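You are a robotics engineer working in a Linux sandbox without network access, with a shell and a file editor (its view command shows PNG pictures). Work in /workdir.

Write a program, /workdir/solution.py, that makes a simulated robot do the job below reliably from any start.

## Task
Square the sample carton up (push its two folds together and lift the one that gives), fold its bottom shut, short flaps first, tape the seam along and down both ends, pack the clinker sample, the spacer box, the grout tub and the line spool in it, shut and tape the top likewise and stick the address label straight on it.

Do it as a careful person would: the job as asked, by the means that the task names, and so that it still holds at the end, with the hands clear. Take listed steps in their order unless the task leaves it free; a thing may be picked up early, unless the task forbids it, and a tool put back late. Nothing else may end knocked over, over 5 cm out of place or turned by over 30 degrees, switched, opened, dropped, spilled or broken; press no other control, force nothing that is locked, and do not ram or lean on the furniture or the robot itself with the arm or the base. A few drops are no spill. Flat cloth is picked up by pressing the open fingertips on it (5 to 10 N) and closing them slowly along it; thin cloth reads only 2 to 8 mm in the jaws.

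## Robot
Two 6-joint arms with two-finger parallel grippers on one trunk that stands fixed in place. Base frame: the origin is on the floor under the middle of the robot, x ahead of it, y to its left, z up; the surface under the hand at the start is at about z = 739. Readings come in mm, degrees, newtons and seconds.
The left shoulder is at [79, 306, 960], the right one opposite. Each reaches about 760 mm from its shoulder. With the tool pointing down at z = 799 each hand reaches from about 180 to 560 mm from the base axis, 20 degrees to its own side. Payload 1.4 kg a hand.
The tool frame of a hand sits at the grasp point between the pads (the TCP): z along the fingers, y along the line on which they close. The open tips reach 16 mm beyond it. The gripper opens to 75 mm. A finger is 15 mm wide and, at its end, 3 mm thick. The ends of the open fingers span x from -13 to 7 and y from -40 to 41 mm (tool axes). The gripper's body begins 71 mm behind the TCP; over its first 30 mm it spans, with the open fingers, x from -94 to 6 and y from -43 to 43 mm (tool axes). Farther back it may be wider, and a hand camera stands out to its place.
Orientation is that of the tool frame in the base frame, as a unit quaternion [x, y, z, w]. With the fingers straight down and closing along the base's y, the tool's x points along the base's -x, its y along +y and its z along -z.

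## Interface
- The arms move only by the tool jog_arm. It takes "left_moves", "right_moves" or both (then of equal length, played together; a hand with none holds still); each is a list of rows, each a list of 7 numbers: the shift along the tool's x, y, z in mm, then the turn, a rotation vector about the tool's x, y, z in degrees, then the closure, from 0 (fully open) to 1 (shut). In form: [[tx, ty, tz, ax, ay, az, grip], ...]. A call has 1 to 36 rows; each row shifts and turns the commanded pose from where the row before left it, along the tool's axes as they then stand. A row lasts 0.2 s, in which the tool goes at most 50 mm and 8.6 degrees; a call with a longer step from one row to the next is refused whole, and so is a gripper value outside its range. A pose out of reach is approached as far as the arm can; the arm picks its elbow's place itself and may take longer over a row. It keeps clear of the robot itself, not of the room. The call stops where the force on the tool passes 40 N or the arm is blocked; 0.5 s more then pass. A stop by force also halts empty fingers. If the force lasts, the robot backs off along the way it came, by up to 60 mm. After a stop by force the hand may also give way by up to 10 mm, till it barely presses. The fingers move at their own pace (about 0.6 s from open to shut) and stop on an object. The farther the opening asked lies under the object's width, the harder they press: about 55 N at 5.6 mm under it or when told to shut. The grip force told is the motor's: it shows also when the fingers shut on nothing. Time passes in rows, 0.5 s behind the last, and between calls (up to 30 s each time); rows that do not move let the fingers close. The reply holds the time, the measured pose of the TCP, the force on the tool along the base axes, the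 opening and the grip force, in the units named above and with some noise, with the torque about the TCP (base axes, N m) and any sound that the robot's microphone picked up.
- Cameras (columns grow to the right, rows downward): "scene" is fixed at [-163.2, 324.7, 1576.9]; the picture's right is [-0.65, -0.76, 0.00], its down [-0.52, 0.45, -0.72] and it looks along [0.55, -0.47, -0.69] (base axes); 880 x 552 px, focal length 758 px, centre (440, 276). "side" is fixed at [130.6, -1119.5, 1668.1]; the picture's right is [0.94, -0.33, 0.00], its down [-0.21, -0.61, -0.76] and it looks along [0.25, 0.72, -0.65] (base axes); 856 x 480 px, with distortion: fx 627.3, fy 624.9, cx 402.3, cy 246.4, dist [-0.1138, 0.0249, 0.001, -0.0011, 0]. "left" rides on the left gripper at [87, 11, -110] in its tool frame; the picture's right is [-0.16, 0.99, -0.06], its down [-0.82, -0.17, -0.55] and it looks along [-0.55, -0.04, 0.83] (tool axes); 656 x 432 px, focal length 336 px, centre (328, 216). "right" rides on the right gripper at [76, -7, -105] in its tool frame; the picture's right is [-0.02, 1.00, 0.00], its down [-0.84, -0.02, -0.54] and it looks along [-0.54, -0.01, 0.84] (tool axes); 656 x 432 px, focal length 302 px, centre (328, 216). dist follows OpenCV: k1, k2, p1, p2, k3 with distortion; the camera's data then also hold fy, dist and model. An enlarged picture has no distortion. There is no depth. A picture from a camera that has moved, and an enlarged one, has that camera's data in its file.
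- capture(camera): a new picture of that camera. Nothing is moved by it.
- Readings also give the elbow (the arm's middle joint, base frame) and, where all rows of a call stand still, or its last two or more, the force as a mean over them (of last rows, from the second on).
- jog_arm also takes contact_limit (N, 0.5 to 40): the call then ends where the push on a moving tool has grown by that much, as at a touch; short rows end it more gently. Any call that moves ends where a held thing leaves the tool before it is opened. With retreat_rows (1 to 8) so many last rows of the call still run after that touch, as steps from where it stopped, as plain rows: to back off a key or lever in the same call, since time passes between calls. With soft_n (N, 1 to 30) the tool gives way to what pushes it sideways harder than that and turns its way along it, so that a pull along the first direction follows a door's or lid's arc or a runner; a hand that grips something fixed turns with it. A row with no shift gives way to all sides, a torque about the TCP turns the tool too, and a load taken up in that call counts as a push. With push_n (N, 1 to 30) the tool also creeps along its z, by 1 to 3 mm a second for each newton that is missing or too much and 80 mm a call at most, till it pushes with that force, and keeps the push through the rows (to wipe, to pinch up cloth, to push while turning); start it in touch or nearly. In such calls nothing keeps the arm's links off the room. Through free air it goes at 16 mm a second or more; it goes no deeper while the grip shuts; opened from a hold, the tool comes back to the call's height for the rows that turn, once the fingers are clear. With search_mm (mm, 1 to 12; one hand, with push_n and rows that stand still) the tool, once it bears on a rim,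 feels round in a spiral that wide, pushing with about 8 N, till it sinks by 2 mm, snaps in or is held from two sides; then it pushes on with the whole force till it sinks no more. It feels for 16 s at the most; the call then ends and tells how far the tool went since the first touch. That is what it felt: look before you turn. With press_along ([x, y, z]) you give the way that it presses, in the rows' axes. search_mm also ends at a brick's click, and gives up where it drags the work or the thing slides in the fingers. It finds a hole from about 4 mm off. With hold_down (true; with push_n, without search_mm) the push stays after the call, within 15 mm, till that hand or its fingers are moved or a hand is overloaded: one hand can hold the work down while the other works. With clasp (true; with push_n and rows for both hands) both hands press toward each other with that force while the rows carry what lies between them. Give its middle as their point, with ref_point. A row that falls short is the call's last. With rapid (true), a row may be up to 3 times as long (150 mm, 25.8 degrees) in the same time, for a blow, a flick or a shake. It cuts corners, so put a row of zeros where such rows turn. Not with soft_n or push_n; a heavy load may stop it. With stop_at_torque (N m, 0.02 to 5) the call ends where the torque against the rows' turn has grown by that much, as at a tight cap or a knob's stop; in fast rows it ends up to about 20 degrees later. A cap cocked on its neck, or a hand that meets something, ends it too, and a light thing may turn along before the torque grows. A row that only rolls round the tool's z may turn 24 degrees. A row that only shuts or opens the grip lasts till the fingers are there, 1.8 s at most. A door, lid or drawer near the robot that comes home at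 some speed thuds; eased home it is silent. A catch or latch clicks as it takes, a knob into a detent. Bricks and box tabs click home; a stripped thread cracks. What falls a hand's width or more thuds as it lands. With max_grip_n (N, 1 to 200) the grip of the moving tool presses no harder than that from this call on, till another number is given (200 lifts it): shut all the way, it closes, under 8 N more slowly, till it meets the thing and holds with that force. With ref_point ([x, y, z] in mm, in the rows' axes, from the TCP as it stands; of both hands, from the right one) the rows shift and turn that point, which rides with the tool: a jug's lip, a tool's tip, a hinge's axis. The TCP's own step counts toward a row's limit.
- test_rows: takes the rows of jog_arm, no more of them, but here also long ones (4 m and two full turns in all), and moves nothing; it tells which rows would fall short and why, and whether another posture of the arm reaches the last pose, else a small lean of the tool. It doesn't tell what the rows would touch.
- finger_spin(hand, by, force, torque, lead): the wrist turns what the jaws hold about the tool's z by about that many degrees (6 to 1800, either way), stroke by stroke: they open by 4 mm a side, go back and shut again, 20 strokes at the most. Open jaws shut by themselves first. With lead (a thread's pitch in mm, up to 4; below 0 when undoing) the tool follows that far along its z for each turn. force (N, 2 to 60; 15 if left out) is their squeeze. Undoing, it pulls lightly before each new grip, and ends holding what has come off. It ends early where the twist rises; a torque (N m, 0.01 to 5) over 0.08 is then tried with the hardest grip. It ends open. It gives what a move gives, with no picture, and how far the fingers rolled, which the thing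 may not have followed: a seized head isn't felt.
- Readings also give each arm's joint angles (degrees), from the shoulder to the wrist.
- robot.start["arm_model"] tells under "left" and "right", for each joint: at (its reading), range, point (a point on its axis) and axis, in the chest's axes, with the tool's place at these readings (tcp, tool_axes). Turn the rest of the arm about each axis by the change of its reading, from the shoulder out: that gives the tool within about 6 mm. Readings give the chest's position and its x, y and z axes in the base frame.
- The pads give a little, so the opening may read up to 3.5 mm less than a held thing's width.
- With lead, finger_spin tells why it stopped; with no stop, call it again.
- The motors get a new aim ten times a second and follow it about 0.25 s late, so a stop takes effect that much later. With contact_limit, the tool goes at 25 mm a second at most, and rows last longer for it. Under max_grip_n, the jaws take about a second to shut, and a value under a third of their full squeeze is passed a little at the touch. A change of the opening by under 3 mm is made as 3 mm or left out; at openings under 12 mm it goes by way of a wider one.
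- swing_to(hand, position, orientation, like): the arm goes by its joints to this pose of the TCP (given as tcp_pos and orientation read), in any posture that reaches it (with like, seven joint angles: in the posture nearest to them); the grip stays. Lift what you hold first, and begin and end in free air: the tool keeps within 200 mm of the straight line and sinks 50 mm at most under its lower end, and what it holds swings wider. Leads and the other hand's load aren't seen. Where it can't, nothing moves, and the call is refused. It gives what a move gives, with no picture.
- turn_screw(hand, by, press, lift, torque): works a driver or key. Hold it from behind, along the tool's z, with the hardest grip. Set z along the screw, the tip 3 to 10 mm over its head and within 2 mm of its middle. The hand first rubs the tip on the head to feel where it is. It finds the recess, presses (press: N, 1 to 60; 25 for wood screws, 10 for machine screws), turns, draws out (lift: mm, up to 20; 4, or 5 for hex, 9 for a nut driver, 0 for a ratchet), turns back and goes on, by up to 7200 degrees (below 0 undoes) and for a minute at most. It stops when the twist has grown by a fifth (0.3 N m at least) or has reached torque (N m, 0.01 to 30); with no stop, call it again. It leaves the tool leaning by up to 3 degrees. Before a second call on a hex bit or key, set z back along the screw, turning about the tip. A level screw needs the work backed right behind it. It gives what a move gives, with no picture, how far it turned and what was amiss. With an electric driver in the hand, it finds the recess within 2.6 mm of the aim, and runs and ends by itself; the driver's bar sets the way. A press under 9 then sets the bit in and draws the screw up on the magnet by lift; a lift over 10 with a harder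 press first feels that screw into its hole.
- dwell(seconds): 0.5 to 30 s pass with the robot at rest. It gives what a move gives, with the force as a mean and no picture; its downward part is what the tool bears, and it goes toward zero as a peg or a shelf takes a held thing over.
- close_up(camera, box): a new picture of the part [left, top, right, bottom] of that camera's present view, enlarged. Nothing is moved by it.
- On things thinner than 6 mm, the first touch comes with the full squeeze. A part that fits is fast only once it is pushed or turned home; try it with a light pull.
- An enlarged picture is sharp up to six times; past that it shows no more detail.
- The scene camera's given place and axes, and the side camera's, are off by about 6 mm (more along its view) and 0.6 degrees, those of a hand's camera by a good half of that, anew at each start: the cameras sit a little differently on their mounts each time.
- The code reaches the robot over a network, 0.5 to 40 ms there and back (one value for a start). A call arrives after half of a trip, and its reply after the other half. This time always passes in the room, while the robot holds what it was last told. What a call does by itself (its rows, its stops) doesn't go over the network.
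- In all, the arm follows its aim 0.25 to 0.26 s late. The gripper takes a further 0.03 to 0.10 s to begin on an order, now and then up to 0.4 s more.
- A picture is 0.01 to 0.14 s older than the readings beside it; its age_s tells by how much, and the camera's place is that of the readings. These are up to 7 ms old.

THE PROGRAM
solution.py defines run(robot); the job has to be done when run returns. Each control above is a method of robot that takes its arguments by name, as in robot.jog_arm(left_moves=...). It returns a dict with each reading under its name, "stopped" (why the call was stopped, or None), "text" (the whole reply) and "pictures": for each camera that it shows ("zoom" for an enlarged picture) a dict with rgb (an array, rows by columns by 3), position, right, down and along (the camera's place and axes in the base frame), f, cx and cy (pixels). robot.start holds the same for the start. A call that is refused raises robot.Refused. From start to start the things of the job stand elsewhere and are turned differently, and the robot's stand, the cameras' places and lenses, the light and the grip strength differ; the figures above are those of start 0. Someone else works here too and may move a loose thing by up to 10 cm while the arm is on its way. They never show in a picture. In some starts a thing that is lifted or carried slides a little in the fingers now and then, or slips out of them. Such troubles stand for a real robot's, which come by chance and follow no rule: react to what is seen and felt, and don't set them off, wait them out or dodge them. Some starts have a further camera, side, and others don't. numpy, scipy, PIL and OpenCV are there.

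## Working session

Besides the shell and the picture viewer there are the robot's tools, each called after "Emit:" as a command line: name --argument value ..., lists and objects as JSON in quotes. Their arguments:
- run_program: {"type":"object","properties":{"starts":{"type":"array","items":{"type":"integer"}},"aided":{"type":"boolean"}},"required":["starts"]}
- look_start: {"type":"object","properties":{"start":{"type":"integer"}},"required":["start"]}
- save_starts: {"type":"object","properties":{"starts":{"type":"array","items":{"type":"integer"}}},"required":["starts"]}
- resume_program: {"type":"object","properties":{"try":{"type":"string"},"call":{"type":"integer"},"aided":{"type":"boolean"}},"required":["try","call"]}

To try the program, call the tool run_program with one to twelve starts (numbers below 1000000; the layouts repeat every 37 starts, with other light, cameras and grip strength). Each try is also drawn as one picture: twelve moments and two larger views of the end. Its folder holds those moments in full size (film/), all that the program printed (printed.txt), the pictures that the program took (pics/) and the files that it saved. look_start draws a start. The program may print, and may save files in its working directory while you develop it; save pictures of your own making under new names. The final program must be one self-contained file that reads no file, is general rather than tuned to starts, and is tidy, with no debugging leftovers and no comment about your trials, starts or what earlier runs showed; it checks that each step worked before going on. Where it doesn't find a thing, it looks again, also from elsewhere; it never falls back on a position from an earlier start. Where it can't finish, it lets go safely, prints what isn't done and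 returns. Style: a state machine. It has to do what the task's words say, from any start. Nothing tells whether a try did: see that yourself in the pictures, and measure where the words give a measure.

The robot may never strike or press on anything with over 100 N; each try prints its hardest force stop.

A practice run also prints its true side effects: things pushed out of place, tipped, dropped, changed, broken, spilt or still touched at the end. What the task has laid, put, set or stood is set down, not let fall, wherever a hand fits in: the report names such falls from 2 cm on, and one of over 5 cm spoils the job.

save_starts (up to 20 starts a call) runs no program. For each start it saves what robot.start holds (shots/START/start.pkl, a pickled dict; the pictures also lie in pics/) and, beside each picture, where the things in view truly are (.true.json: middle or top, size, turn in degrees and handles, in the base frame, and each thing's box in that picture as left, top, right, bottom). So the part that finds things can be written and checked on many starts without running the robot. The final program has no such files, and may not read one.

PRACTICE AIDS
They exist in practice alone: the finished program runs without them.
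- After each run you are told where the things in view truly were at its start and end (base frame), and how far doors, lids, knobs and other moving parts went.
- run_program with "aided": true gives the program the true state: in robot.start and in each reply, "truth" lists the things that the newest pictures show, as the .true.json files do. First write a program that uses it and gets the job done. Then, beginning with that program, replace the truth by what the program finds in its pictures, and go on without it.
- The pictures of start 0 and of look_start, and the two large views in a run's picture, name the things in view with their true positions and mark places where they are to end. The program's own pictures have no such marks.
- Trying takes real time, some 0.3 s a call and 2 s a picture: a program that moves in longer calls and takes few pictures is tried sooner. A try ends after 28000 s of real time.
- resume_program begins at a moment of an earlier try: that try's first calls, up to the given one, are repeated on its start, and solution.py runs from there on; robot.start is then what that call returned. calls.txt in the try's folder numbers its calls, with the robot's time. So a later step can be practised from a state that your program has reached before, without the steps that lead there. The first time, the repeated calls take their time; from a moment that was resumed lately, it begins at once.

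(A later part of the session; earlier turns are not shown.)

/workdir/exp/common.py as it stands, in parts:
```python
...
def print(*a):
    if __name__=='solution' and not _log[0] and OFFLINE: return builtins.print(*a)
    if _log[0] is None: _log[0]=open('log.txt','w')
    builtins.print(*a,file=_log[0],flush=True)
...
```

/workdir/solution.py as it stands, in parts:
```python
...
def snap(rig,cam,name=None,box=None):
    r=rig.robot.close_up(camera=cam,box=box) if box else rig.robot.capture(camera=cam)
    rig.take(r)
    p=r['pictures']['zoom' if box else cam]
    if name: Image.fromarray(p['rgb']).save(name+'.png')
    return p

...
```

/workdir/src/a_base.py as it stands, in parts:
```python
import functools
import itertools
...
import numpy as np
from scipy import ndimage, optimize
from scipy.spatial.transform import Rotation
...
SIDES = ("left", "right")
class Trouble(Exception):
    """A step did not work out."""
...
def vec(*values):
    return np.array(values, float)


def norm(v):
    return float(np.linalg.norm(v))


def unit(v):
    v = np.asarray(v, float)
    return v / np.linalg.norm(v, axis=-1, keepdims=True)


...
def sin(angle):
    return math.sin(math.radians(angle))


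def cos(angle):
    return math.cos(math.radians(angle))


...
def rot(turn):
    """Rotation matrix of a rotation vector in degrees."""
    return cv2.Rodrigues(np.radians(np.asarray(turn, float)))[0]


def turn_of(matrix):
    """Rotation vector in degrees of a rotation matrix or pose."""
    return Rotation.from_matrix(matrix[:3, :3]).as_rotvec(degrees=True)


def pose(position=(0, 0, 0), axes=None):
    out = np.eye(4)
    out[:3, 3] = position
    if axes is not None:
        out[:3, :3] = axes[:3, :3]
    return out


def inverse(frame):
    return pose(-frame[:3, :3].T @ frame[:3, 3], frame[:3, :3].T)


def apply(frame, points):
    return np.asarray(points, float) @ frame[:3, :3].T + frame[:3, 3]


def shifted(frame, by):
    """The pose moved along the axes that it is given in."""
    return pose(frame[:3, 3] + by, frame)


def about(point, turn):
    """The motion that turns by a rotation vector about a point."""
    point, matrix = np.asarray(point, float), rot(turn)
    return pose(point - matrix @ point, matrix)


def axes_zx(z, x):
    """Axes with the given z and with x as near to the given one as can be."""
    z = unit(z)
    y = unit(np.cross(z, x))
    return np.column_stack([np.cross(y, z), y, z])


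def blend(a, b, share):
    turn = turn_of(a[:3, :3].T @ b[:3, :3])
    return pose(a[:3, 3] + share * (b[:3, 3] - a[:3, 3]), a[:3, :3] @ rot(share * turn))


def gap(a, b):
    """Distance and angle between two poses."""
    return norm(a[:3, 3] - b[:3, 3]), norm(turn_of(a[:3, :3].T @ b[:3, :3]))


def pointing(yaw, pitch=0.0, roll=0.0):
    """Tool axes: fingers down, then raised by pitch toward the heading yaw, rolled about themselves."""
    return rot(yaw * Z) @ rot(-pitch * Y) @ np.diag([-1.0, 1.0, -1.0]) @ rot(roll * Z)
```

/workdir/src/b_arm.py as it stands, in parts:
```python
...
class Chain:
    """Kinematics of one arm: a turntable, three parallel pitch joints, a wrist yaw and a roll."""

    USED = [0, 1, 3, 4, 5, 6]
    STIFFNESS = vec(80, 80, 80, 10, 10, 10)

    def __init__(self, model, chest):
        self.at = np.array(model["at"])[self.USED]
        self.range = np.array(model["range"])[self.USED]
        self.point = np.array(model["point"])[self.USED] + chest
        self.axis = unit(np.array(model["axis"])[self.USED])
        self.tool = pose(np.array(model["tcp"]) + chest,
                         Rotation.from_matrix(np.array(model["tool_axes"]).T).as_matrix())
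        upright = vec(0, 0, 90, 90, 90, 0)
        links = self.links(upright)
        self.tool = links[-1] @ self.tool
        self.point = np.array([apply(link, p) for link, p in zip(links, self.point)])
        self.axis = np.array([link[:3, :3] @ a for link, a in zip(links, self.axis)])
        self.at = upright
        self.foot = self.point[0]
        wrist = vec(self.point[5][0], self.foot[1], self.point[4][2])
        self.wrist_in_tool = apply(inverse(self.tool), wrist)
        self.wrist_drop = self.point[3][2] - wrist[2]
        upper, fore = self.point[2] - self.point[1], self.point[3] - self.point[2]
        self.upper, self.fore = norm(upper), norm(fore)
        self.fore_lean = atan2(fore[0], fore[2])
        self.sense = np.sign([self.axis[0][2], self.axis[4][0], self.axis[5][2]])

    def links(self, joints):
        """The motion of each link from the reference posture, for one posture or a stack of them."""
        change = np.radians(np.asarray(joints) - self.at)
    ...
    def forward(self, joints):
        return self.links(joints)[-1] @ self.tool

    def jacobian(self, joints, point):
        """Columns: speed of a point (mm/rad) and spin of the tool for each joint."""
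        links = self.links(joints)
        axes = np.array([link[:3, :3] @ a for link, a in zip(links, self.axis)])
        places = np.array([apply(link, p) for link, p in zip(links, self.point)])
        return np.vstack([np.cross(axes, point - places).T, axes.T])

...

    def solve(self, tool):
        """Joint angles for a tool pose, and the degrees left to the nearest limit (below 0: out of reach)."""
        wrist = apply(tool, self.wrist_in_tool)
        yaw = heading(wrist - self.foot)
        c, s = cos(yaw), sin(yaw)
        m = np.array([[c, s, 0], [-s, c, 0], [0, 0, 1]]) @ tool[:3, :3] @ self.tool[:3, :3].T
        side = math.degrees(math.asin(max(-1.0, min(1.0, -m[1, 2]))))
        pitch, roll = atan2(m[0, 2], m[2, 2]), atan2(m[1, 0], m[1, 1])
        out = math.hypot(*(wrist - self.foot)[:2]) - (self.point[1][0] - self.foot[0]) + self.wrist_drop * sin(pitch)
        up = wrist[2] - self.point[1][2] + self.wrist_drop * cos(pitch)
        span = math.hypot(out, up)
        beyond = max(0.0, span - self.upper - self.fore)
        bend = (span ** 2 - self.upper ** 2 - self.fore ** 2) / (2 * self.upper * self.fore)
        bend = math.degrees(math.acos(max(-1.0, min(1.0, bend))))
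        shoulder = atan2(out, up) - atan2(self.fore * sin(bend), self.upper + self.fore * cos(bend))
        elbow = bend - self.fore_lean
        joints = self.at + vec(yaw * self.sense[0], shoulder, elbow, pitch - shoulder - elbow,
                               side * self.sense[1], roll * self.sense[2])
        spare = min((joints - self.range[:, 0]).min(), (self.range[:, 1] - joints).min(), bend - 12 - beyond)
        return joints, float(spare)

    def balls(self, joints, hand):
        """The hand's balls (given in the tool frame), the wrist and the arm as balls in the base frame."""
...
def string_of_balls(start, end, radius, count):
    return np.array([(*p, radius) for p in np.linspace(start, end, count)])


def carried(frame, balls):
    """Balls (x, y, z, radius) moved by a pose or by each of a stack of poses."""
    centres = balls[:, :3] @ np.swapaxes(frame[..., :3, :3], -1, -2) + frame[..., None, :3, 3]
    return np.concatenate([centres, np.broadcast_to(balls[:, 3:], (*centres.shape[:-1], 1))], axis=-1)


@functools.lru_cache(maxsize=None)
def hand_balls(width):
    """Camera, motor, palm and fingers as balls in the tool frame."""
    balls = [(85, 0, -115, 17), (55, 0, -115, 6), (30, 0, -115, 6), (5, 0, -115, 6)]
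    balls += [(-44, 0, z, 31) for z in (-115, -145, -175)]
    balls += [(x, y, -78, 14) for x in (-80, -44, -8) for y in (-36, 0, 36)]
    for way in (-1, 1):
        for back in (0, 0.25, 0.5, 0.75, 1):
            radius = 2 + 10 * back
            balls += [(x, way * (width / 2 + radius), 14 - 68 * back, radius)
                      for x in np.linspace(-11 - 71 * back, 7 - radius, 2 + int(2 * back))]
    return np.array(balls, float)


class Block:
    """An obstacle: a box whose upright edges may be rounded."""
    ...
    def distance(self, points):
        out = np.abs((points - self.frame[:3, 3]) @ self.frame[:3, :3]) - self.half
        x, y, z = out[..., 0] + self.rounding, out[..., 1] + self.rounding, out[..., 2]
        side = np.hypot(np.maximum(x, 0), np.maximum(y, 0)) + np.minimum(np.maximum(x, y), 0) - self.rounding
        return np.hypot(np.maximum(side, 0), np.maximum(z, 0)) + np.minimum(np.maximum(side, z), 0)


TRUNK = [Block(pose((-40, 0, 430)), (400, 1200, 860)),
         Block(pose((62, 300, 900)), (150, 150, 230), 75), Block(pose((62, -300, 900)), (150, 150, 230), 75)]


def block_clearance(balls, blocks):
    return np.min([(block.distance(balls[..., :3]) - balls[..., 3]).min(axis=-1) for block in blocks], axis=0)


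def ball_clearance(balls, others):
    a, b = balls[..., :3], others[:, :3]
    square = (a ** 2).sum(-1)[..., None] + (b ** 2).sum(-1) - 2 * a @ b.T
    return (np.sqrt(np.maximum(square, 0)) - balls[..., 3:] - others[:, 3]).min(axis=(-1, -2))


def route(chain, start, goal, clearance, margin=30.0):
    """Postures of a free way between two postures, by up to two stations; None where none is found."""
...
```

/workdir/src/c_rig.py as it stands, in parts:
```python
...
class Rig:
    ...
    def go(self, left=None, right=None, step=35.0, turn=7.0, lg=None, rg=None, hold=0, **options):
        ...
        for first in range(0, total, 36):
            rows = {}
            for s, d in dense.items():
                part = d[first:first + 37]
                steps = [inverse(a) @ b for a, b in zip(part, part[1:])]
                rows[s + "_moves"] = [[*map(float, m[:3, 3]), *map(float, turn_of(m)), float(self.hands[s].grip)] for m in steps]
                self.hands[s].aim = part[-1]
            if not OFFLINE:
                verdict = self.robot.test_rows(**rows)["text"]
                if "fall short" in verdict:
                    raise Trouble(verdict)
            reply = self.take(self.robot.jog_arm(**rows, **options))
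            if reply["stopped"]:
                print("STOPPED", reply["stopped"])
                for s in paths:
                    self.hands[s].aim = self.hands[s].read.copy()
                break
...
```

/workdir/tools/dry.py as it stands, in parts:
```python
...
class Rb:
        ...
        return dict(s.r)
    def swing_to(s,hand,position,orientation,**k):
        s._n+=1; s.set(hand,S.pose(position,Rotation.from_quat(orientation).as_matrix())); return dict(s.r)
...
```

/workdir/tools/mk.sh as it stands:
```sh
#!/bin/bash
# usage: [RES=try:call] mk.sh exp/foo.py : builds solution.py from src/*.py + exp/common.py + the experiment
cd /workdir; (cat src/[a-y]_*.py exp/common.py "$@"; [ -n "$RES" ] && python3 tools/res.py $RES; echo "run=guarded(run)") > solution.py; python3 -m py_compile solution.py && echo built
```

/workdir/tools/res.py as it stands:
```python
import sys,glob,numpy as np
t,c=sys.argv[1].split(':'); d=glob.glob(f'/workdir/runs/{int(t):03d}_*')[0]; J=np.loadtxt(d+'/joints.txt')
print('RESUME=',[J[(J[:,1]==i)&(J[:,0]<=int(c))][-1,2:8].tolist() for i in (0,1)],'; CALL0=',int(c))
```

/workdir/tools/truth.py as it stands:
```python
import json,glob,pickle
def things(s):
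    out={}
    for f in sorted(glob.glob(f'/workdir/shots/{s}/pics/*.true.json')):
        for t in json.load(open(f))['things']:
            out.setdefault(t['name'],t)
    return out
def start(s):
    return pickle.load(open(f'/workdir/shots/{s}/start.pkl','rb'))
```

```bash
cd /workdir && cat > tmp/a.py <<'E'
import numpy as np,glob
np.set_printoptions(precision=2,suppress=True,linewidth=200)
for d in ['056_start3','056_start8','056_start23','053_start4','054_start4']:
    J=np.loadtxt(f'runs/{d}/joints.txt')
    for h in (0,1):
        j=J[J[:,1]==h]; a,r=j[:,2:8],j[:,8:14]; da=np.diff(a,axis=0); e=(a-r)[1:]; ok=np.abs(da).max(1)>.5; da,e=da[ok],e[ok]
        if len(e)<5: continue
        o=[]
        for k in range(6):
            m=np.abs(da[:,k])>1; s=np.sign(da[m,k]); x=e[m,k]*s
            o.append('%.2f[%.2f %.2f]%+.2f'%(np.median(x),*np.percentile(x,[20,80]),np.mean(e[m,k]-np.median(x)*s)) if m.sum()>2 else '-')
        print(d,h,len(e),*o)
E
python3 tmp/a.py
```

```text
056_start3 0 40 0.14[0.05 0.22]+0.00 0.22[0.06 0.45]+0.18 0.13[-0.03 0.43]-0.22 0.04[-0.09 0.38]+0.06 0.25[0.12 0.45]-0.05 0.28[0.13 0.37]-0.06
056_start3 1 41 0.17[0.10 0.25]-0.04 0.27[0.07 0.47]-0.09 0.27[0.04 0.43]+0.06 0.25[-0.04 0.46]-0.06 0.30[0.06 0.46]-0.15 0.18[0.04 0.33]-0.01
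056_start8 0 41 0.18[0.04 0.32]+0.07 0.28[0.15 0.47]-0.04 0.20[-0.20 0.36]-0.00 0.16[-0.19 0.55]-0.01 0.31[0.15 0.47]+0.10 0.25[0.07 0.44]+0.16
056_start8 1 40 0.16[-0.01 0.33]-0.14 0.26[0.07 0.53]-0.14 0.17[-0.09 0.37]+0.11 0.15[-0.01 0.40]+0.02 0.26[0.15 0.39]-0.07 0.21[0.07 0.41]-0.12
056_start23 0 36 0.16[0.07 0.22]-0.01 0.36[0.22 0.50]-0.01 0.18[-0.11 0.42]+0.05 0.15[-0.16 0.53]-0.23 0.25[0.15 0.36]+0.01 0.29[0.10 0.44]-0.10
056_start23 1 41 0.12[0.02 0.29]-0.02 0.35[0.09 0.54]+0.22 0.13[-0.00 0.40]-0.17 0.18[0.03 0.38]+0.01 0.28[0.07 0.42]-0.14 0.27[0.08 0.48]-0.00
053_start4 0 6 0.19[-0.08 0.50]-0.31 0.56[0.34 0.85]+0.22 0.22[0.08 0.37]+0.17 0.33[-0.08 1.24]-0.63 0.19[0.16 0.36]-0.16 0.12[0.08 0.25]-0.09
054_start4 0 8 0.49[0.08 0.54]-0.26 0.38[0.14 0.58]+0.02 0.44[0.31 0.67]+0.17 0.07[-0.00 0.34]-0.03 0.51[0.41 0.72]-0.06 0.50[0.49 0.72]-0.11
```

```bash
cd /workdir && mkdir -p old && cp -r src exp old/ && cp solution.py old/sol_e28.py && python3 - <<'E'
import re
s=open('src/b_arm.py').read()
s=s.replace('''    STIFFNESS = vec(80, 80, 80, 10, 10, 10)
''','''    STIFFNESS = vec(78, 75, 75, 9.5, 9.5, 9.5)
    MASS = vec(0, 1.47, 0.98, 0.47, 0.4, 0.7)
''')
s=s.replace('''        self.sense = np.sign([self.axis[0][2], self.axis[4][0], self.axis[5][2]])
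''','''        self.sense = np.sign([self.axis[0][2], self.axis[4][0], self.axis[5][2]])
        self.centre = np.array([self.foot, self.point[1] + upper / 2, self.point[2] + fore / 2,
                                wrist + vec(30, 0, 15), wrist, apply(self.tool, (-36, 0, -95))])
''')
a=s.index('    def jacobian'); b=s.index('    def solve')
s=s[:a]+'''    def skeleton(self, joints):
        """The joints' axes, a point on each and the links' centres of mass."""
        links = np.array(self.links(joints))
        turned = [np.einsum("kij,kj->ki", links[:, :3, :3], v) for v in (self.axis, self.point, self.centre)]
        return turned[0], turned[1] + links[:, :3, 3], turned[2] + links[:, :3, 3]

    def droop(self, joints):
        """Degrees by which the arm's own weight turns each joint beyond its reading, through flex and play."""
        axes, points, centres = self.skeleton(joints)
        outward = np.triu(np.tile(self.MASS, (6, 1)))
        torques = np.cross(outward @ centres - outward.sum(1, keepdims=True) * points, axes)[:, 2] * 0.00981
        return vec(0, 0.05, 0.05, 0.3, 0.3, 0.3) * torques + vec(0, 0, 0, 0.13, 0.13, 0.13) * np.tanh(torques / 0.05)

    def give(self, joints, point, force):
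        """Degrees by which the soft joints stay behind their command while a point of the hand exerts a force."""
        axes, points, _ = self.skeleton(joints)
        return np.degrees(np.cross(axes, point - points) @ force / 1000 / self.STIFFNESS)

'''+s[b:]
open('src/b_arm.py','w').write(s)
E
cat > tmp/a.py <<'E'
exec(open('src/a_base.py').read()+open('src/b_arm.py').read())
import sys; sys.path.insert(0,'tools'); import truth as T
np.set_printoptions(precision=4,suppress=True,linewidth=200)
st=T.start(3); print(st['left_joint angles'],st['left_tcp_pos'],st['left_orientation'],st['pictures']['left']['right'],st['pictures']['left']['position'])
CH=[Chain(st['arm_model'][s],vec(0,0,960)) for s in SIDES]
print([c.sense for c in CH], CH[0].droop(vec(0,10,100,60,80,20)))
for s in range(0,37,6):
    st=T.start(s)
    for h in SIDES:
        p=st['pictures'][h]; C=inverse(pose(st[h+'_tcp_pos'],Rotation.from_quat(st[h+'_orientation']).as_matrix()))@pose(p['position'],np.column_stack([p['right'],p['down'],p['along']])); print(C[:3,3].round(),C[:3,2].round(2),end=' ')
    print()
# survey design
rng=np.random.default_rng(0); M=pose((82,0,-108),axes_zx((-.54,0,.84),Y))
blocks=[Block(pose((600,0,700)),(900,2000,340)),Block(pose((820,0,850)),(400,2000,500))]
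def J(c,q,cam=True):
    def f(x):
        T=c.forward(q+x[:6])
        if cam: T=pose(x[12:15],rot(x[15:18]))@T@M@pose(x[6:9],rot(x[9:12])); T[:3,3]*=1+x[18]/100
        return T
    T0=f(np.zeros(19)); return np.array([np.r_[(T:=f(e*1e-2))[:3,3]-T0[:3,3],turn_of(T[:3,:3]@T0[:3,:3].T)]*100 for e in np.eye(19)]).T
for c,k,targets in ((CH[0],1,[(x,y) for y in (250,130,50,-30,-130) for x in (390,550)]),(CH[1],-1,[(x,y) for y in (-600,-470,-330,-200,-40) for x in (390,530)])):
    work=[c.solve(pose((430,y,850),pointing(*a)))[0] for y,a in ([(-120,(-50,60,0)),(100,(-30,10,-60)),(100,(-30,10,60)),(-80,(-90,30,-90))] if k>0 else [(-190,(30,15,0)),(-300,(40,88,0)),(-560,(-30,0,-90)),(-200,(130,25,180))])]
    W=np.vstack([J(c,q,False)*vec(1,1,1,2,2,2)[:,None] for q in work]); cand=[]
    for t in targets:
        L=[]
        while len(L)<60:
            at=vec(*t,740); eye=at+rot(rng.uniform(0,360)*Z)@rot(rng.uniform(0,40)*Y)@Z*rng.uniform(320,420)
            q,s=c.solve(pose(eye,axes_zx(at-eye,X)@rot(rng.uniform(0,360)*Z)@rot(-8*X))@inverse(M))
            if s<9: continue
            b=c.balls(q,hand_balls(0))
            if block_clearance(b,blocks)<30 or block_clearance(b[:-3],TRUNK)<60 or (k*b[:,1]).min()<-120: continue
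            j=J(c,q)/vec(.5,.5,.5,.1,.1,.1)[:,None]; L+=[(q,j.T@j,eye)]
        cand+=[L]
    P=np.diag(1/np.r_[[2]*6,[3]*3,[.35]*3,[1000]*7]**2); pick=[0]*len(cand)
    cost=lambda p: np.sqrt(np.trace(W@np.linalg.solve(P+sum(L[i][1] for L,i in zip(cand,p)),W.T))/len(work))
    print('random',cost(pick))
    for it in range(3):
        for n in range(len(cand)): pick[n]=min(range(60),key=lambda i:cost(pick[:n]+[i]+pick[n+1:]))
    print('best',cost(pick))
    for L,i,t in zip(cand,pick,targets): print(tuple(int(round(x)) for x in L[i][0]),t,L[i][2].round())
E
python3 tmp/a.py
```

```text
[-24.0, 5.5, 0.0, 102.8, 71.3, 90.8, -23.7] [287.9, 423.1, 962.8] [-0.003, 1.0, 0.008, 0.001] [0.0972 0.9949 0.0264] [ 205.3  427.  1069.6]
[array([-1.,  1.,  1.]), array([ 1., -1., -1.])] [ 0.      0.3449  0.2711  0.2367  0.1564 -0.0342]
[  87.   10. -110.] [-0.55 -0.04  0.83] [  77.   -7. -106.] [-0.54 -0.01  0.84] 
[  81.    7. -105.] [-0.67 -0.09  0.74] [  84.   -2. -106.] [-0.57  0.02  0.82] 
[  86.    5. -110.] [-0.63 -0.08  0.77] [  90.   -8. -109.] [-0.61  0.11  0.78] 
[  84.   11. -106.] [-0.66 -0.06  0.75] [  89.  -13. -110.] [-0.58  0.06  0.81] 
[  84.    5. -109.] [-0.65 -0.07  0.75] [  80.   -9. -108.] [-0.59  0.01  0.81] 
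[  84.    9. -106.] [-0.56 -0.07  0.82] [  81.   -8. -108.] [-0.55  0.05  0.83] 
[  78.    8. -105.] [-0.58 -0.08  0.81] [  89.  -14. -109.] [-0.6   0.02  0.8 ] 
random 17.57539162934901
best 17.492729873498543
(-46, -14, 144, 47, 43, 101) (390, 250) [ 296.  362. 1083.]
(-4, 30, 67, 75, 83, -70) (550, 250) [ 434.  439. 1066.]
(-32, -16, 141, 56, 38, 68) (390, 130) [ 237.  271. 1104.]
(3, -6, 147, -5, 65, 108) (550, 130) [ 327.  151. 1042.]
(55, -27, 137, 40, 113, -88) (390, 50) [ 280.  225. 1097.]
(48, 11, 126, 8, 124, -100) (550, 50) [ 380.  144. 1051.]
(52, 26, 75, 70, 94, 81) (390, -30) [ 207.  -82. 1063.]
(34, 40, 51, 75, 89, 12) (550, -30) [ 333.   82. 1056.]
(87, 16, 114, 31, 141, -93) (390, -130) [ 201.  -23. 1093.]
(32, 49, 40, 68, 70, 103) (550, -130) [ 431.  -92. 1129.]
random 14.627308667691846
best 14.531982270712206
(-54, 26, 69, 78, 72, 101) (390, -600) [ 418. -560. 1149.]
(-28, 38, 53, 79, 99, -23) (530, -600) [ 331. -507. 1081.]
(-46, -17, 143, 28, 69, 109) (390, -470) [ 328. -385. 1057.]
(-46, -6, 145, 3, 53, 106) (530, -470) [ 331. -391. 1061.]
(54, -6, 134, 61, 138, -79) (390, -330) [ 276. -217. 1101.]
(-3, 23, 72, 76, 96, -67) (530, -330) [ 397. -441. 1114.]
(60, 30, 97, 76, 131, -49) (390, -200) [ 297. -109. 1072.]
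(-4, -14, 149, 6, 66, 90) (530, -200) [ 291. -178. 1029.]
(76, -20, 144, 32, 133, -95) (390, -40) [ 234. -148. 1098.]
(37, 36, 61, 72, 96, 62) (530, -40) [ 311.   22. 1052.]
```

```bash
cd /workdir && sed -i 's/np.r_\[\[2\]\*6,/np.r_[.05,[2]*5,/; /^for s in range(0,37,6)/,/^    print()/d; s/^st=T.start(3).*/st=T.start(3)/' tmp/a.py && python3 tmp/a.py
```

```text
[array([-1.,  1.,  1.]), array([ 1., -1., -1.])] [ 0.      0.3449  0.2711  0.2367  0.1564 -0.0342]
random 2.054806106930809
best 1.153787262992249
(-46, -14, 144, 47, 43, 101) (390, 250) [ 296.  362. 1083.]
(-4, 30, 67, 75, 83, -70) (550, 250) [ 434.  439. 1066.]
(-32, -16, 141, 56, 38, 68) (390, 130) [ 237.  271. 1104.]
(3, -6, 147, -5, 65, 108) (550, 130) [ 327.  151. 1042.]
(81, 26, 97, 67, 138, -99) (390, 50) [ 247.  -64. 1092.]
(19, 40, 51, 75, 85, -101) (550, 50) [ 566.  249. 1080.]
(77, -5, 134, 27, 132, -89) (390, -30) [ 242.   99. 1086.]
(34, 40, 51, 75, 89, 12) (550, -30) [ 333.   82. 1056.]
(46, 33, 62, 71, 76, 89) (390, -130) [ 264. -106. 1126.]
(63, 26, 106, 10, 130, -108) (550, -130) [ 362.  -10. 1071.]
random 1.982111077395629
best 1.0719669885106418
(-54, 26, 69, 78, 72, 101) (390, -600) [ 418. -560. 1149.]
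(-28, 38, 53, 79, 99, -23) (530, -600) [ 331. -507. 1081.]
(-46, -17, 143, 28, 69, 109) (390, -470) [ 328. -385. 1057.]
(-46, -6, 145, 3, 53, 106) (530, -470) [ 331. -391. 1061.]
(54, -6, 134, 61, 138, -79) (390, -330) [ 276. -217. 1101.]
(-3, 23, 72, 76, 96, -67) (530, -330) [ 397. -441. 1114.]
(60, 30, 97, 76, 131, -49) (390, -200) [ 297. -109. 1072.]
(-4, -14, 149, 6, 66, 90) (530, -200) [ 291. -178. 1029.]
(76, -20, 144, 32, 133, -95) (390, -40) [ 234. -148. 1098.]
(37, 36, 61, 72, 96, 62) (530, -40) [ 311.   22. 1052.]
```

```bash
cd /workdir && cat runs/*/log.txt runs/*/printed.txt | grep -i -E "reach|STOPPED|>>|measured one|short" | sed -E 's/[-0-9.]+/N/g' | cut -c1-330 | sort | uniq -c | sort -rn | head -24
```

```text
     10    >> the right forearm leant on something, up to N N 
      7    >> right hand out of reach, approached as far as the arm can row N (row N: joint N at its end (N is at the shoulder); short by N mm and N degrees)
      7    >> heard rip
      2    >> the left forearm leant on something, up to N N 
      2    >> taken 
      2    >> right hand out of reach, approached as far as the arm can row N (row N: the arm would meet the robot's body; short by N mm and N degrees)
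      2    >> left hand out of reach, approached as far as the arm can row N (row N: the arm would meet the robot's body; short by N mm and N degrees)
      2     raise Trouble(f"the {s} hand cannot reach {tool[:N, N]Nround()} {jointsNround()} {spare:Nf}")
      1 right hand would fall short: row N, N, N, N, N (row N: the arm would meet the robot's body; short by N mm and N degrees; no clear posture reaches the last pose from here; it does with the tool turned by [N, N, N] degrees about the base axes)
      1 right hand would fall short: row N, N (row N: joint N at its end (N is at the shoulder); short by N mm and N degrees; no clear posture reaches the last pose from here)
      1 left hand would fall short: row N, N, N, N, N, N, N, N, N, N, N, N, N, N (row N: the arm would meet the robot's body; short by N mm and N degrees; no clear posture reaches the last pose from here)
      1 every row is in reach
      1 dict_keys(['stopped', 'text', 'taken', 'truth', 'pictures'])
      1 dict_keys(['stopped', 'text', 'right hand would fall short', 'truth', 'pictures'])
      1 dict_keys(['stopped', 'text', 'clock', 'left_tcp_pos', 'left_orientation', 'left_wrist_force', 'left_wrist_torque', 'left_gripper_width', 'left_grasp_force', 'left_joint angles', 'left_elbow', 'right_tcp_pos', 'right_orientation', 'right_wrist_force', 'right_wrist_torque', 'right_gripper_width', 'right_grasp_force', 'right_joint
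      1 dict_keys(['stopped', 'text', 'clock', 'left_tcp_pos', 'left_orientation', 'left_wrist_force', 'left_mean force', 'left_wrist_torque', 'left_gripper_width', 'left_grasp_force', 'left_joint angles', 'left_elbow', 'right_tcp_pos', 'right_orientation', 'right_wrist_force', 'right_mean force', 'right_wrist_torque', 'right_gripper_wi
      1 STOPPED stopped in row N (right hand): the arm was blocked; the commanded pose is now the measured one
      1 STOPPED stopped in row N (right hand): the arm was blocked (hand on something outside); the commanded pose is now the measured one
      1 <run_path>NTrouble: the right hand cannot reach [ N N  N] [N  N  N  N  N N] N
      1 <run_path>NTrouble: the right hand cannot reach [ N N  N] [ N   N   N   N   N N] N
      1 <run_path>NTrouble: left hand would fall short: row N (row N: the arm would meet the robot's body; short by N mm and N degrees; no clear posture reaches the last pose from here; it does with the tool turned by [N, N, N] degrees about the base axes)
      1    >> stops so far N
      1    >> heard snap
      1    >> heard rip, rip, rip, rip
```

```bash
cd /workdir && rm src/c_rig.py && python3 - <<'E'
s=open('src/b_arm.py').read()
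s=s.replace('''def hand_balls(width):
    """Camera, motor, palm and fingers as balls in the tool frame."""
    balls = [(85, 0, -115, 17), (55, 0, -115, 6), (30, 0, -115, 6), (5, 0, -115, 6)]
    balls += [(-44, 0, z, 31) for z in (-115, -145, -175)]
''','''def hand_balls(width):
    """Motor, palm and fingers as balls in the tool frame."""
    balls = [(-44, 0, z, 31) for z in (-115, -145, -175)]
''')
s=s.replace('''        return np.hypot(np.maximum(side, 0), np.maximum(z, 0)) + np.minimum(np.maximum(side, z), 0)
''','''        return np.hypot(np.maximum(side, 0), np.maximum(z, 0)) + np.minimum(np.maximum(side, z), 0)

    def hides(self, points, eye):
        """Which of the points it hides from the eye."""
        back = inverse(self.frame)
        eye, half = apply(back, eye), self.half - 0.4
        way = apply(back, points) - eye + 1e-9
        enter, leave = np.sort([(-half - eye) / way, (half - eye) / way], axis=0)
        if self.rounding:
            square, middle = (way[:, :2] ** 2).sum(1), -way[:, :2] @ eye[:2]
            chord = np.sqrt(np.maximum(middle ** 2 - square * (eye[:2] @ eye[:2] - half[0] ** 2), 0))
            enter[:, :2], leave[:, :2] = ((middle - chord) / square)[:, None], ((middle + chord) / square)[:, None]
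        return np.maximum(enter.max(1), 0) < np.minimum(leave.min(1), 1)
''')
open('src/b_arm.py','w').write(s)
s=open('src/a_base.py').read()
s=s.replace('import functools','import collections\nimport functools')
open('src/a_base.py','w').write(s)
E
cat > src/c_view.py <<'E'


# ---------------------------------------------------------------- pictures

def camera_pose(picture):
    axes = np.column_stack([picture["right"], picture["down"], picture["along"]])
    return pose(picture["position"], Rotation.from_matrix(axes).as_matrix())


class View:
    """A picture without distortion, its camera's pose (as told and as it truly is) and the arms as they stood."""

    def __init__(self, camera, picture, frame, arms):
        self.camera, self.told, self.frame, self.arms = camera, camera_pose(picture), frame, arms
        self.rgb, self.f, self.centre = np.asarray(picture["rgb"]), picture["f"], vec(picture["cx"], picture["cy"]) - 0.5
        if picture.get("dist") is not None:
            lens, plain = (np.array([[self.f, 0, self.centre[0]], [0, fy, self.centre[1]], [0, 0, 1]])
                           for fy in (picture.get("fy", self.f), self.f))
            self.rgb = cv2.undistort(self.rgb, lens, np.array(picture["dist"], float), None, plain)

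    def project(self, points):
        local = (points - self.frame[:3, 3]) @ self.frame[:3, :3]
        depth = local[..., 2:]
        return np.where(depth > 20, self.centre + self.f * local[..., :2] / np.maximum(depth, 20), -1000.0)

    @functools.cached_property
    def open(self):
        """The pixels that no arm covers."""
        covered = np.zeros(self.rgb.shape[:2], np.uint8)
        ring = np.array([(cos(a), sin(a), 0) for a in range(0, 360, 30)])
        for part in self.arms:
            for *centre, radius in carried(inverse(self.frame), part):
                if norm(centre) > radius + 25 and centre[2] > 0:
                    rim = centre + (radius + 9) * ring @ axes_zx(centre, X + 0.1 * Y).T
                    pixels = self.centre + self.f * rim[:, :2] / np.maximum(rim[:, 2:], 3)
                    cv2.fillConvexPoly(covered, cv2.convexHull(pixels.astype(np.int32)), 1)
        covered[:3] = covered[-3:] = covered[:, :3] = covered[:, -3:] = 1
        return 1 - covered

    def shows(self, points):
        return sample(self.open, self.project(points), cv2.INTER_NEAREST) > 0

    def colours(self, points):
        return sample(self.rgb, self.project(points))

    def scale(self, points):
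        """Millimetres that a pixel covers at these points."""
        return np.maximum((points - self.frame[:3, 3]) @ self.frame[:3, 2], 20) / self.f


def sample(image, pixels, how=cv2.INTER_LINEAR):
    grid = np.asarray(pixels, np.float32).reshape(len(pixels), -1, 2)
    return cv2.remap(image, grid, None, how, borderMode=cv2.BORDER_REPLICATE).reshape(pixels.shape[:-1] + image.shape[2:])


def bench_grid(height, pitch):
    """Points over the whole bench at one height; rows run along x, columns along y."""
    x, y = np.meshgrid(np.arange(170, 800, pitch), np.arange(-900, 460, pitch), indexing="ij")
    return np.dstack([x, y, np.full(x.shape, float(height))])
E
cat > src/d_rig.py <<'E'


# ---------------------------------------------------------------- motion

Aim = collections.namedtuple("Aim", "tool give")


def as_aim(target):
    return target if isinstance(target, Aim) else Aim(target, np.zeros(6))


class Hand:
    """One arm. Its targets are true tool poses, or aims that also exert a force."""

    FRICTION = vec(0.15, 0.3, 0.22, 0.2, 0.27, 0.25)

    def __init__(self, rig, side, start):
        self.rig, self.side = rig, side
        self.model, self.chain = (Chain(start["arm_model"][side], vec(*start["chest position"])) for _ in range(2))
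        self.take(start)
        self.camera = inverse(self.read) @ camera_pose(start["pictures"][side])
        self.mount = np.eye(4)
        self.jaws = self.width
        self.carry()
        self.start_from_here()

    def take(self, reply):
        self.read = pose(reply[self.side + "_tcp_pos"], Rotation.from_quat(reply[self.side + "_orientation"]).as_matrix())
        self.joints = np.array(reply[self.side + "_joint angles"])[Chain.USED]
        self.force = np.array(reply.get(self.side + "_mean force", reply[self.side + "_wrist_force"]))
        self.width = reply[self.side + "_gripper_width"]

    def start_from_here(self):
        self.command, self.aim, self.lead, self.adrift = self.read, as_aim(self.tool), np.zeros(6), True

    def carry(self, balls=(), weight=0.0, centre=(0, 0, 0)):
        """Tell what the hand holds: its balls, its weight and where that acts, in the tool frame."""
        self.load, self.weight, self.load_centre = np.reshape(balls, (-1, 4)), weight, centre

    @property
    def other(self):
        return self.rig.right if self is self.rig.left else self.rig.left

    @property
    def tool(self):
        """Where the tool truly is."""
        return self.chain.forward(self.joints + self.chain.droop(self.joints))

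    def shape(self, width=None):
        lens = self.camera[:3, 3] - 7 * self.camera[:3, 2]
        width = max(self.width, self.jaws) if width is None else width
        return np.vstack([[(*lens, 17)], string_of_balls(lens, vec(5, 0, -115), 6, 4)[1:], hand_balls(round(width)), self.load])

    def body(self):
        return self.chain.balls(self.joints, self.shape())

    def pushing(self, tool, point, force):
        return Aim(tool, self.chain.give(self.chain.solve(tool)[0], point, force))

    def readings_for(self, tool):
        joints, spare = self.chain.solve(tool)
        if spare < -8:
            raise Trouble(f"the {self.side} hand cannot reach {tool[:3, 3].round()}")
        return joints - self.chain.droop(joints)

    def command_for(self, joints, aim):
        if self.weight:
            joints = joints + self.chain.give(joints, apply(aim.tool, self.load_centre), self.weight * Z)
        low, high = self.model.range.T
        return self.model.forward(np.clip(joints + aim.give, np.maximum(low + 1, vec(-180, -180, 22, -180, 0, -180)), high - 1))

    def commands_to(self, aim, count):
        """Commanded poses of the rows that lead to an aim; each joint is led on by what its friction holds back."""
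        start, out = self.aim, []
        before = self.readings_for(start.tool)
        for share in np.linspace(0, 1, count + 1)[1:]:
            self.aim = Aim(blend(start.tool, aim.tool, share), start.give + share * (aim.give - start.give))
            joints = self.readings_for(self.aim.tool)
            self.lead = np.clip(self.lead + joints - before,
                                np.minimum(self.lead, -self.FRICTION), np.maximum(self.lead, self.FRICTION))
            out.append(self.command_for(joints + self.lead, self.aim))
            before = joints
        return out

    def move(self, *targets, **how):
        return self.rig.move({self: targets}, **how)

    def settle(self):
        """In free air, take out the error that friction has left."""
        for gain in (1.0, 0.8):
            if gap(self.tool, self.aim.tool)[0] < 1.8:
                break
            self.lead += gain * np.clip(self.readings_for(self.aim.tool) - self.joints, -1, 1)
            self.move(self.aim, hold=1)

    def grip(self, width, force=200.0, hold=1):
        self.jaws = width
        return self.move(self.aim, hold=hold, max_grip_n=force)

    def clearance(self, joints, blocks=None, width=None):
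        """Room around the arm in one posture or a stack of them."""
        balls = self.chain.balls(joints, self.shape(width))
        return np.minimum(block_clearance(balls, self.rig.obstacles() if blocks is None else blocks),
                          block_clearance(balls[..., :-3, :], TRUNK) - 15)

    def free_room(self, joints):
        return np.minimum(self.clearance(joints), ball_clearance(self.chain.balls(joints, self.shape()), self.other.body()))

    def travel(self, tool, jaws=None, step=35.0):
        """Go to a pose round all known obstacles."""
        if jaws is not None:
            self.jaws = jaws
        way = route(self.chain, self.chain.solve(self.aim.tool)[0], self.chain.solve(tool)[0], self.free_room)
        if way is None:
            raise Trouble(f"the {self.side} hand finds no free way to {tool[:3, 3].round()}")
        self.lead = np.clip(self.lead, -self.FRICTION, self.FRICTION)
        self.move(*self.chain.forward(way[:-1]), tool, step=step)
        if self.adrift:
            self.adrift = False
            self.rig.call("swing_to", hand=self.side, position=self.command[:3, 3].tolist(),
                          orientation=Rotation.from_matrix(self.command[:3, :3]).as_quat().tolist(),
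                          like=np.insert(self.joints, 2, 0).tolist())


class Rig:
    """Both arms, the cameras and the things (name: blocks) that the arms have to keep off."""

    def __init__(self, robot):
        self.robot = robot
        self.left, self.right = self.hands = [Hand(self, side, robot.start) for side in SIDES]
        self.fixed = {name: View(name, picture, camera_pose(picture), [])
                      for name, picture in robot.start["pictures"].items() if name not in SIDES}
        self.things = {}
        self.heard = ""

    def obstacles(self, *but):
        return [block for name, blocks in self.things.items() if name not in but for block in blocks]

    def call(self, control, **arguments):
        try:
            reply = getattr(self.robot, control)(**arguments)
        except self.robot.Refused as refusal:
            raise Trouble(f"{control} was refused: {refusal}") from None
        for hand in self.hands:
            if hand.side + "_tcp_pos" in reply:
                hand.take(reply)
        self.heard += str(reply.get("heard", ""))
        return reply

    def move(self, paths, step=35.0, turn=7.0, hold=0, **options):
        """Lead one hand or both (hand: targets) through their targets in step, straight from each to the next."""
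        before = {hand: (hand.aim, hand.lead) for hand in paths}
        rows = {hand: [] for hand in paths}
        try:
            for targets in zip(*paths.values()):
                aims = dict(zip(paths, map(as_aim, targets)))
                gaps = [gap(*(hand.command_for(hand.readings_for(a.tool), a) for a in (hand.aim, aim)))
                        for hand, aim in aims.items()]
                count = max(1, *(math.ceil(max(way / step, angle / turn)) for way, angle in gaps))
                for hand, aim in aims.items():
                    rows[hand] += hand.rows_to(aim, count)
        finally:
            for hand in paths:
                hand.aim, hand.lead = before[hand]
        rows = {hand: part + part[-1:] * hold for hand, part in rows.items()}
        for first in range(0, len(rows[hand]), 36):
            self.jog({hand: part[first:first + 36] for hand, part in rows.items()}, options)

    def jog(self, rows, options):
        moves = {}
        for hand, part in rows.items():
            commands = [hand.command] + [row[0] for row in part]
            steps = [inverse(a) @ b for a, b in zip(commands, commands[1:])]
            closure = min(1.0, max(0.0, 1 - hand.jaws / 75))
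            moves[hand.side + "_moves"] = [np.round([*s[:3, 3], *turn_of(s), closure], 7).tolist() for s in steps]
        verdict = self.call("test_rows", **moves)["text"]
        if "fall short" in verdict:
            raise Trouble(verdict)
        stop = self.call("jog_arm", **moves, **options)["stopped"]
        for hand, part in rows.items():
            hand.command, hand.aim, hand.lead = part[-1]
            if stop:
                hand.start_from_here()
        if stop:
            raise Trouble(stop)

    def view_of(self, camera, picture):
        if camera in SIDES:
            hand = self.hands[SIDES.index(camera)]
            correction = hand.tool @ hand.mount @ inverse(hand.model.forward(hand.joints))
        else:
            correction = self.fixed[camera].frame @ inverse(self.fixed[camera].told)
        return View(camera, picture, correction @ camera_pose(picture), [hand.body() for hand in self.hands])

    def see(self, camera):
        return self.view_of(camera, self.call("capture", camera=camera)["pictures"][camera])

    def close_ups(self, centre, radius):
        """Enlarged pictures of a ball of space from the fixed cameras."""
        views = []
        for camera, whole in self.fixed.items():
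            middle, reach, size = whole.project(centre), radius / whole.scale(centre), whole.rgb.shape[1::-1]
            box = np.clip([middle - reach, middle + reach], 0, size).astype(int)
            if (box[1] - box[0]).min() > max(16, 0.6 * reach):
                reply = self.call("close_up", camera=camera, box=box.ravel().tolist())
                views.append(self.view_of(camera, reply["pictures"]["zoom"]))
        return views
E
python3 - <<'E'
s=open('/workdir/src/d_rig.py').read()
s=s.replace('''    def commands_to(self, aim, count):
        """Commanded poses of the rows that lead to an aim; each joint is led on by what its friction holds back."""''','''    def rows_to(self, aim, count):
        """Rows (command, aim, lead) to an aim; each joint is led on by as much as its friction holds it back."""''')
s=s.replace("out.append(self.command_for(joints + self.lead, self.aim))","out.append((self.command_for(joints + self.lead, self.aim), self.aim, self.lead))")
s=s.replace("self.lead += gain","self.lead = self.lead + gain")
open('/workdir/src/d_rig.py','w').write(s)
E
cat > src/e_calib.py <<'E'


# ---------------------------------------------------------------- calibration

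SURVEY = {"left": [(-4, 30, 67, 75, 83, -70), (19, 40, 51, 75, 85, -101), (63, 26, 106, 10, 130, -108),
                   (77, -5, 134, 27, 132, -89), (81, 26, 97, 67, 138, -99), (34, 40, 51, 75, 89, 12),
                   (46, 33, 62, 71, 76, 89), (3, -6, 147, -5, 65, 108), (-32, -16, 141, 56, 38, 68),
                   (-46, -14, 144, 47, 43, 101)],
          "right": [(37, 36, 61, 72, 96, 62), (60, 30, 97, 76, 131, -49), (76, -20, 144, 32, 133, -95),
                    (54, -6, 134, 61, 138, -79), (-3, 23, 72, 76, 96, -67), (-28, 38, 53, 79, 99, -23),
                    (-54, 26, 69, 78, 72, 101), (-4, -14, 149, 6, 66, 90), (-46, -6, 145, 3, 53, 106),
                    (-46, -17, 143, 28, 69, 109)]}
BENCH_HEIGHT = 739.0


def features(view):
    """Marks in the view as seen from straight above: their places on the bench, their rays and their descriptors."""
    grid = bench_grid(BENCH_HEIGHT, 1.4)
    usable = view.shows(grid) & (view.scale(grid) < 2.6)
    grey = cv2.cvtColor(view.colours(grid), cv2.COLOR_RGB2GRAY)
    sift = cv2.SIFT_create(contrastThreshold=0.008)
    found = sorted(sift.detect(grey, cv2.erode(usable.astype(np.uint8), np.ones((9, 9)))), key=lambda k: -k.response)
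    marks = list({k.pt: cv2.KeyPoint(*k.pt, k.size, 0, k.response, k.octave) for k in found if k.size < 16}.values())[:1500]
    if not marks:
        return np.zeros((0, 3)), np.zeros((0, 3)), np.zeros((0, 128))
    marks, descriptors = sift.compute(grey, marks)
    places = grid[0, 0] + 1.4 * np.array([(k.pt[1] - 0.25, k.pt[0] - 0.25, 0) for k in marks])
    return places, unit(apply(inverse(view.frame), places)), np.sqrt(descriptors / (descriptors.sum(1, keepdims=True) + 1))


def matches(views):
    """Marks that two views share: the views' numbers and the two rays."""
    marks = [features(view) for view in views]
    pairs, rays = [], []
    for (i, a), (j, b) in itertools.combinations(enumerate(marks), 2):
        if min(len(a[0]), len(b[0])) < 10:
            continue
        likeness = a[2] @ b[2].T * (spatial.distance.cdist(a[0], b[0]) < 110)
        rows, best = np.arange(len(likeness)), likeness.argmax(1)
        mutual, first = likeness.argmax(0)[best] == rows, likeness[rows, best]
        likeness[rows, best] = 0
        good = np.flatnonzero(mutual & (first > 0.88) & (1 - first < 0.55 * (1 - likeness.max(1))))
        if len(good) >= 10:
            good = good[np.linspace(0, len(good) - 1, min(50, len(good))).astype(int)]
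            pairs += [(i, j)] * len(good)
            rays += list(zip(a[1][good], b[1][best[good]]))
    if len(pairs) < 200:
        raise Trouble("the pictures share too few marks to calibrate the arms")
    return np.array(pairs), np.array(rays)


def crossings(frames, pairs, rays):
    """For pairs of rays: the angle in degrees by which they miss each other, and where they meet."""
    a, b = np.einsum("nkij,nkj->kni", frames[pairs, :3, :3], rays)
    base = frames[pairs[:, 1], :3, 3] - frames[pairs[:, 0], :3, 3]
    base_a, base_b, across = np.cross(base, a), np.cross(base, b), np.cross(a, b)
    miss = np.degrees((base_a * b).sum(1) / np.sqrt((base_a ** 2 + base_b ** 2).sum(1) + 1))
    return miss, frames[pairs[:, 0], :3, 3] + a * ((base_b * across).sum(1) / ((across ** 2).sum(1) + 1e-9))[:, None]


def robust_fit(residuals, spread, tolerances):
    """Least squares that drop outliers, for parameters that are known to lie within about their spread."""
    x = np.zeros(len(spread))
    for tolerance in tolerances:
        now = residuals(x * spread)
        slopes = np.array([residuals((x + 1e-3 * e) * spread) - now for e in np.eye(len(x))]) / 1e-3
        weights = 1 / (tolerance * (1 + (now / tolerance) ** 2)) ** 2 / 10
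        x -= np.linalg.solve(slopes * weights @ slopes.T + np.eye(len(x)), slopes @ (weights * now) + x)
    return x * spread


def calibrate(rig, views, postures):
    """Find the joints' offsets and the cameras' true seats from marks that the views share; returns the bench's height."""
    pairs, rays = matches(views)
    cameras = [*SIDES, *rig.fixed]
    own = [[k for k, view in enumerate(views) if view.camera == camera] for camera in cameras]
    told = np.array([view.told for view in views])
    read = [np.array([postures[k][n] for k in own[n]]) for n in range(2)]
    bent = [joints + [hand.chain.droop(q) for q in joints] for hand, joints in zip(rig.hands, read)]
    seats = [np.linalg.inv(hand.model.forward(joints)) @ told[part] for hand, joints, part in zip(rig.hands, read, own)]
    places = [hand.camera[:3, 3] for hand in rig.hands] + [view.told[:3, 3] for view in rig.fixed.values()]

    def unpack(x):
        x = x.reshape(-1, 6)
        return x[:2], [shifted(about(place, slip[3:]), slip[:3]) for place, slip in zip(places, x[2:])]

    def frames(x):
        offsets, slips = unpack(x)
        out = told.copy()
        for n, (part, slip) in enumerate(zip(own, slips)):
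            out[part] = rig.hands[n].model.forward(bent[n] + offsets[n]) @ slip @ seats[n] if n < 2 else slip @ told[part]
        return out

    spread = np.r_[[2.0] * 12, [3, 3, 3, 0.35, 0.35, 0.35] * 2, [8, 8, 8, 0.6, 0.6, 0.6] * len(rig.fixed)]
    best = robust_fit(lambda x: crossings(frames(x), pairs, rays)[0], spread, (4, 2, 1, 0.5, 0.3, 0.15, 0.1, 0.1, 0.1))
    miss, points = crossings(frames(best), pairs, rays)
    if np.median(np.abs(miss)) > 0.2:
        raise Trouble("the pictures do not agree with each other")
    offsets, slips = unpack(best)
    for hand, offset, slip in zip(rig.hands, offsets, slips):
        hand.chain.at, hand.mount = hand.model.at - offset, slip
        hand.aim = as_aim(hand.tool)
    for view, slip in zip(rig.fixed.values(), slips[2:]):
        view.frame = slip @ view.told
    for view, frame, posture in zip(views, frames(best), postures):
        view.place(frame, [hand.chain.balls(joints, hand.shape()) for hand, joints in zip(rig.hands, posture)])
    heights = points[np.abs(miss) < 0.15, 2]
    levels = np.arange(BENCH_HEIGHT - 25, BENCH_HEIGHT + 25, 0.25)
    density = np.exp(-((heights - levels[:, None]) / 2) ** 2).sum(1)
    return float(levels[(density == ndimage.maximum_filter1d(density, 25)) & (density > 0.4 * density.max())][0])
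E
python3 - <<'E'
s=open('/workdir/src/c_view.py').read()
s=s.replace("self.camera, self.told, self.frame, self.arms = camera, camera_pose(picture), frame, arms","self.camera, self.told = camera, camera_pose(picture)")
s=s.replace('''None, plain)

''','''None, plain)
        self.place(frame, arms)

''')
s=s.replace('''    @functools.cached_property
    def open(self):
        """The pixels that no arm covers."""
''','''    def place(self, frame, arms):
        """Set the true pose and find the pixels that no arm covers."""
        self.frame = frame
''').replace("for part in self.arms:","for part in arms:").replace("        return 1 - covered","        self.open = 1 - covered")
s=s.replace("its camera's pose (as told and as it truly is) and the arms as they stood.","with its camera's pose as told and as it truly is.")
open('/workdir/src/c_view.py','w').write(s)
s=open('/workdir/src/a_base.py').read()
s=s.replace("ndimage, optimize","ndimage, spatial"); open('/workdir/src/a_base.py','w').write(s)
E
cat > exp/dev.py <<'E'

# ---- dev harness
np.set_printoptions(precision=1, suppress=True, linewidth=200)
import pickle, builtins, os, time, sys, io, zlib, base64
OFFLINE=os.path.exists('tools/mk.sh')
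_log=[None]; CALL0=0; STATE=None
def print(*a):
    if OFFLINE: return builtins.print(*a)
    if _log[0] is None: _log[0]=open('log.txt','w')
    builtins.print(*a,file=_log[0],flush=True)
def I(v): return '('+' '.join(str(int(round(x))) for x in v)+')'
class _P(pickle.Pickler):
    def persistent_id(s,o):
        if isinstance(o,type) or callable(o):
            n=getattr(o,'__name__',None)
            if n in globals() and globals()[n] is o and getattr(o,'__module__',None)==__name__: return n
class _U(pickle.Unpickler):
    def persistent_load(s,n): return globals()[n]
def dumps(o): b=io.BytesIO(); _P(b).dump(o); return b.getvalue()
def loads(b): return _U(io.BytesIO(b)).load()
def save(n,o):
    if not OFFLINE: open(n+'.pkl','wb').write(zlib.compress(dumps(o),1))
def load(p): return loads(zlib.decompress(open(p,'rb').read()))
TRUTH={}
_call=Rig.call
def call(self,c,**k):
    r=_call(self,c,**k)
    for t in r.get('truth',[]): TRUTH[t['name']]=t
    self.last=r.get('truth',[])
    for key,v in r.items():
        if 'leant' in key or 'out of reach' in key: print('   >> #',self.robot._n+CALL0-1,key,v)
    return r
Rig.call=call
def guarded(f):
    def run(robot):
        try: f(robot)
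        except Exception as e:
            if OFFLINE: raise
            import traceback; print(''.join(traceback.format_exc().splitlines(True)[-9:]))
    return run
E
cat > exp/s1.py <<'E'
def run(robot):
    rig=Rig(robot); t0=time.process_time()
    rig.things['unknown']=[Block(pose((600,0,700)),(900,2000,340)),Block(pose((820,0,850)),(400,2000,500))]
    views,postures=[],[]
    def add(v):
        for x in v: views.append(x); postures.append([h.joints for h in rig.hands])
    rig.right.travel(rig.right.chain.forward(vec(*SURVEY['right'][-1])),0)
    for hand in rig.hands:
        for q in SURVEY[hand.side]:
            hand.travel(hand.chain.forward(vec(*q)),0); hand.move(hand.aim); add([rig.see(hand.side)])
    for y in (130,-200,-530): add(rig.close_ups(vec(480,y,BENCH_HEIGHT),270))
    save('survey',dict(views=views,postures=postures,start=robot.start,truth=TRUTH))
    print('bench',calibrate(rig,views,postures),TRUTH['spacer box']['foot_top_z'],[h.model.at-h.chain.at for h in rig.hands],time.process_time()-t0,list(TRUTH))
E
cat > tools/mk.sh <<'E'
#!/bin/bash
# usage: mk.sh exp/foo.py : builds solution.py from src/*.py + exp/dev.py + the experiment
cd /workdir; (cat src/*.py exp/dev.py "$@"; [ -n "$RES" ] && python3 tools/res.py $RES; echo "run=guarded(run)") > solution.py; python3 -m py_compile solution.py && echo built
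E
cat > tools/mock.py <<'E'
import sys; sys.path[:0]=['/workdir/tools','/workdir']
import truth as TR, solution as S, numpy as np
from scipy.spatial.transform import Rotation
class Rb:
    _n=0; rows=0
    class Refused(Exception): pass
    def __init__(s,k):
        s.start=TR.start(k); s.r=dict(s.start); s.CH={h:S.Chain(s.start['arm_model'][h],S.vec(*s.start['chest position'])) for h in S.SIDES}
    def set(s,h,T): s.r[h+'_tcp_pos']=T[:3,3]; s.r[h+'_orientation']=Rotation.from_matrix(T[:3,:3]).as_quat(); s.r[h+'_joint angles']=np.insert(s.CH[h].solve(T)[0],2,0)
    def jog_arm(s,**k):
        s._n+=1
        for h in S.SIDES:
            T=S.pose(s.r[h+'_tcp_pos'],Rotation.from_quat(s.r[h+'_orientation']).as_matrix())
            for row in k.get(h+'_moves',[]):
                if S.norm(row[:3])>50 or S.norm(row[3:6])>8.6: raise s.Refused(str(row))
                T=T@S.pose(row[:3],S.rot(row[3:6])); s.r[h+'_gripper_width']=75*(1-row[6]); s.rows+=1
            s.set(h,T)
        return dict(s.r)
    def test_rows(s,**k): return dict(text='ok')
    def swing_to(s,hand,position,orientation,**k):
        s._n+=1; s.set(hand,S.pose(position,Rotation.from_quat(orientation).as_matrix())); return dict(s.r)
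    def dwell(s,**k): s._n+=1; return dict(s.r)
    def capture(s,**k): s._n+=1; return dict(s.r)
    def close_up(s,camera,**k): s._n+=1; return dict(s.r,pictures={'zoom':s.r['pictures'][camera]})
E
tools/mk.sh exp/s1.py && python3 - <<'E'
import sys; sys.path.insert(0,'/workdir/tools')
from mock import *
import time
S.calibrate=lambda *a:0; S.TRUTH['spacer box']={'foot_top_z':0}; S.print=lambda *a:None
for k in range(0,37,2):
    t=time.time(); r=Rb(k)
    try: S.run(r)
    except S.Trouble as e: print(k,e)
print(r._n,r.rows,time.time()-t)
E
```

```text
built
72 491 0.7687344551086426
```

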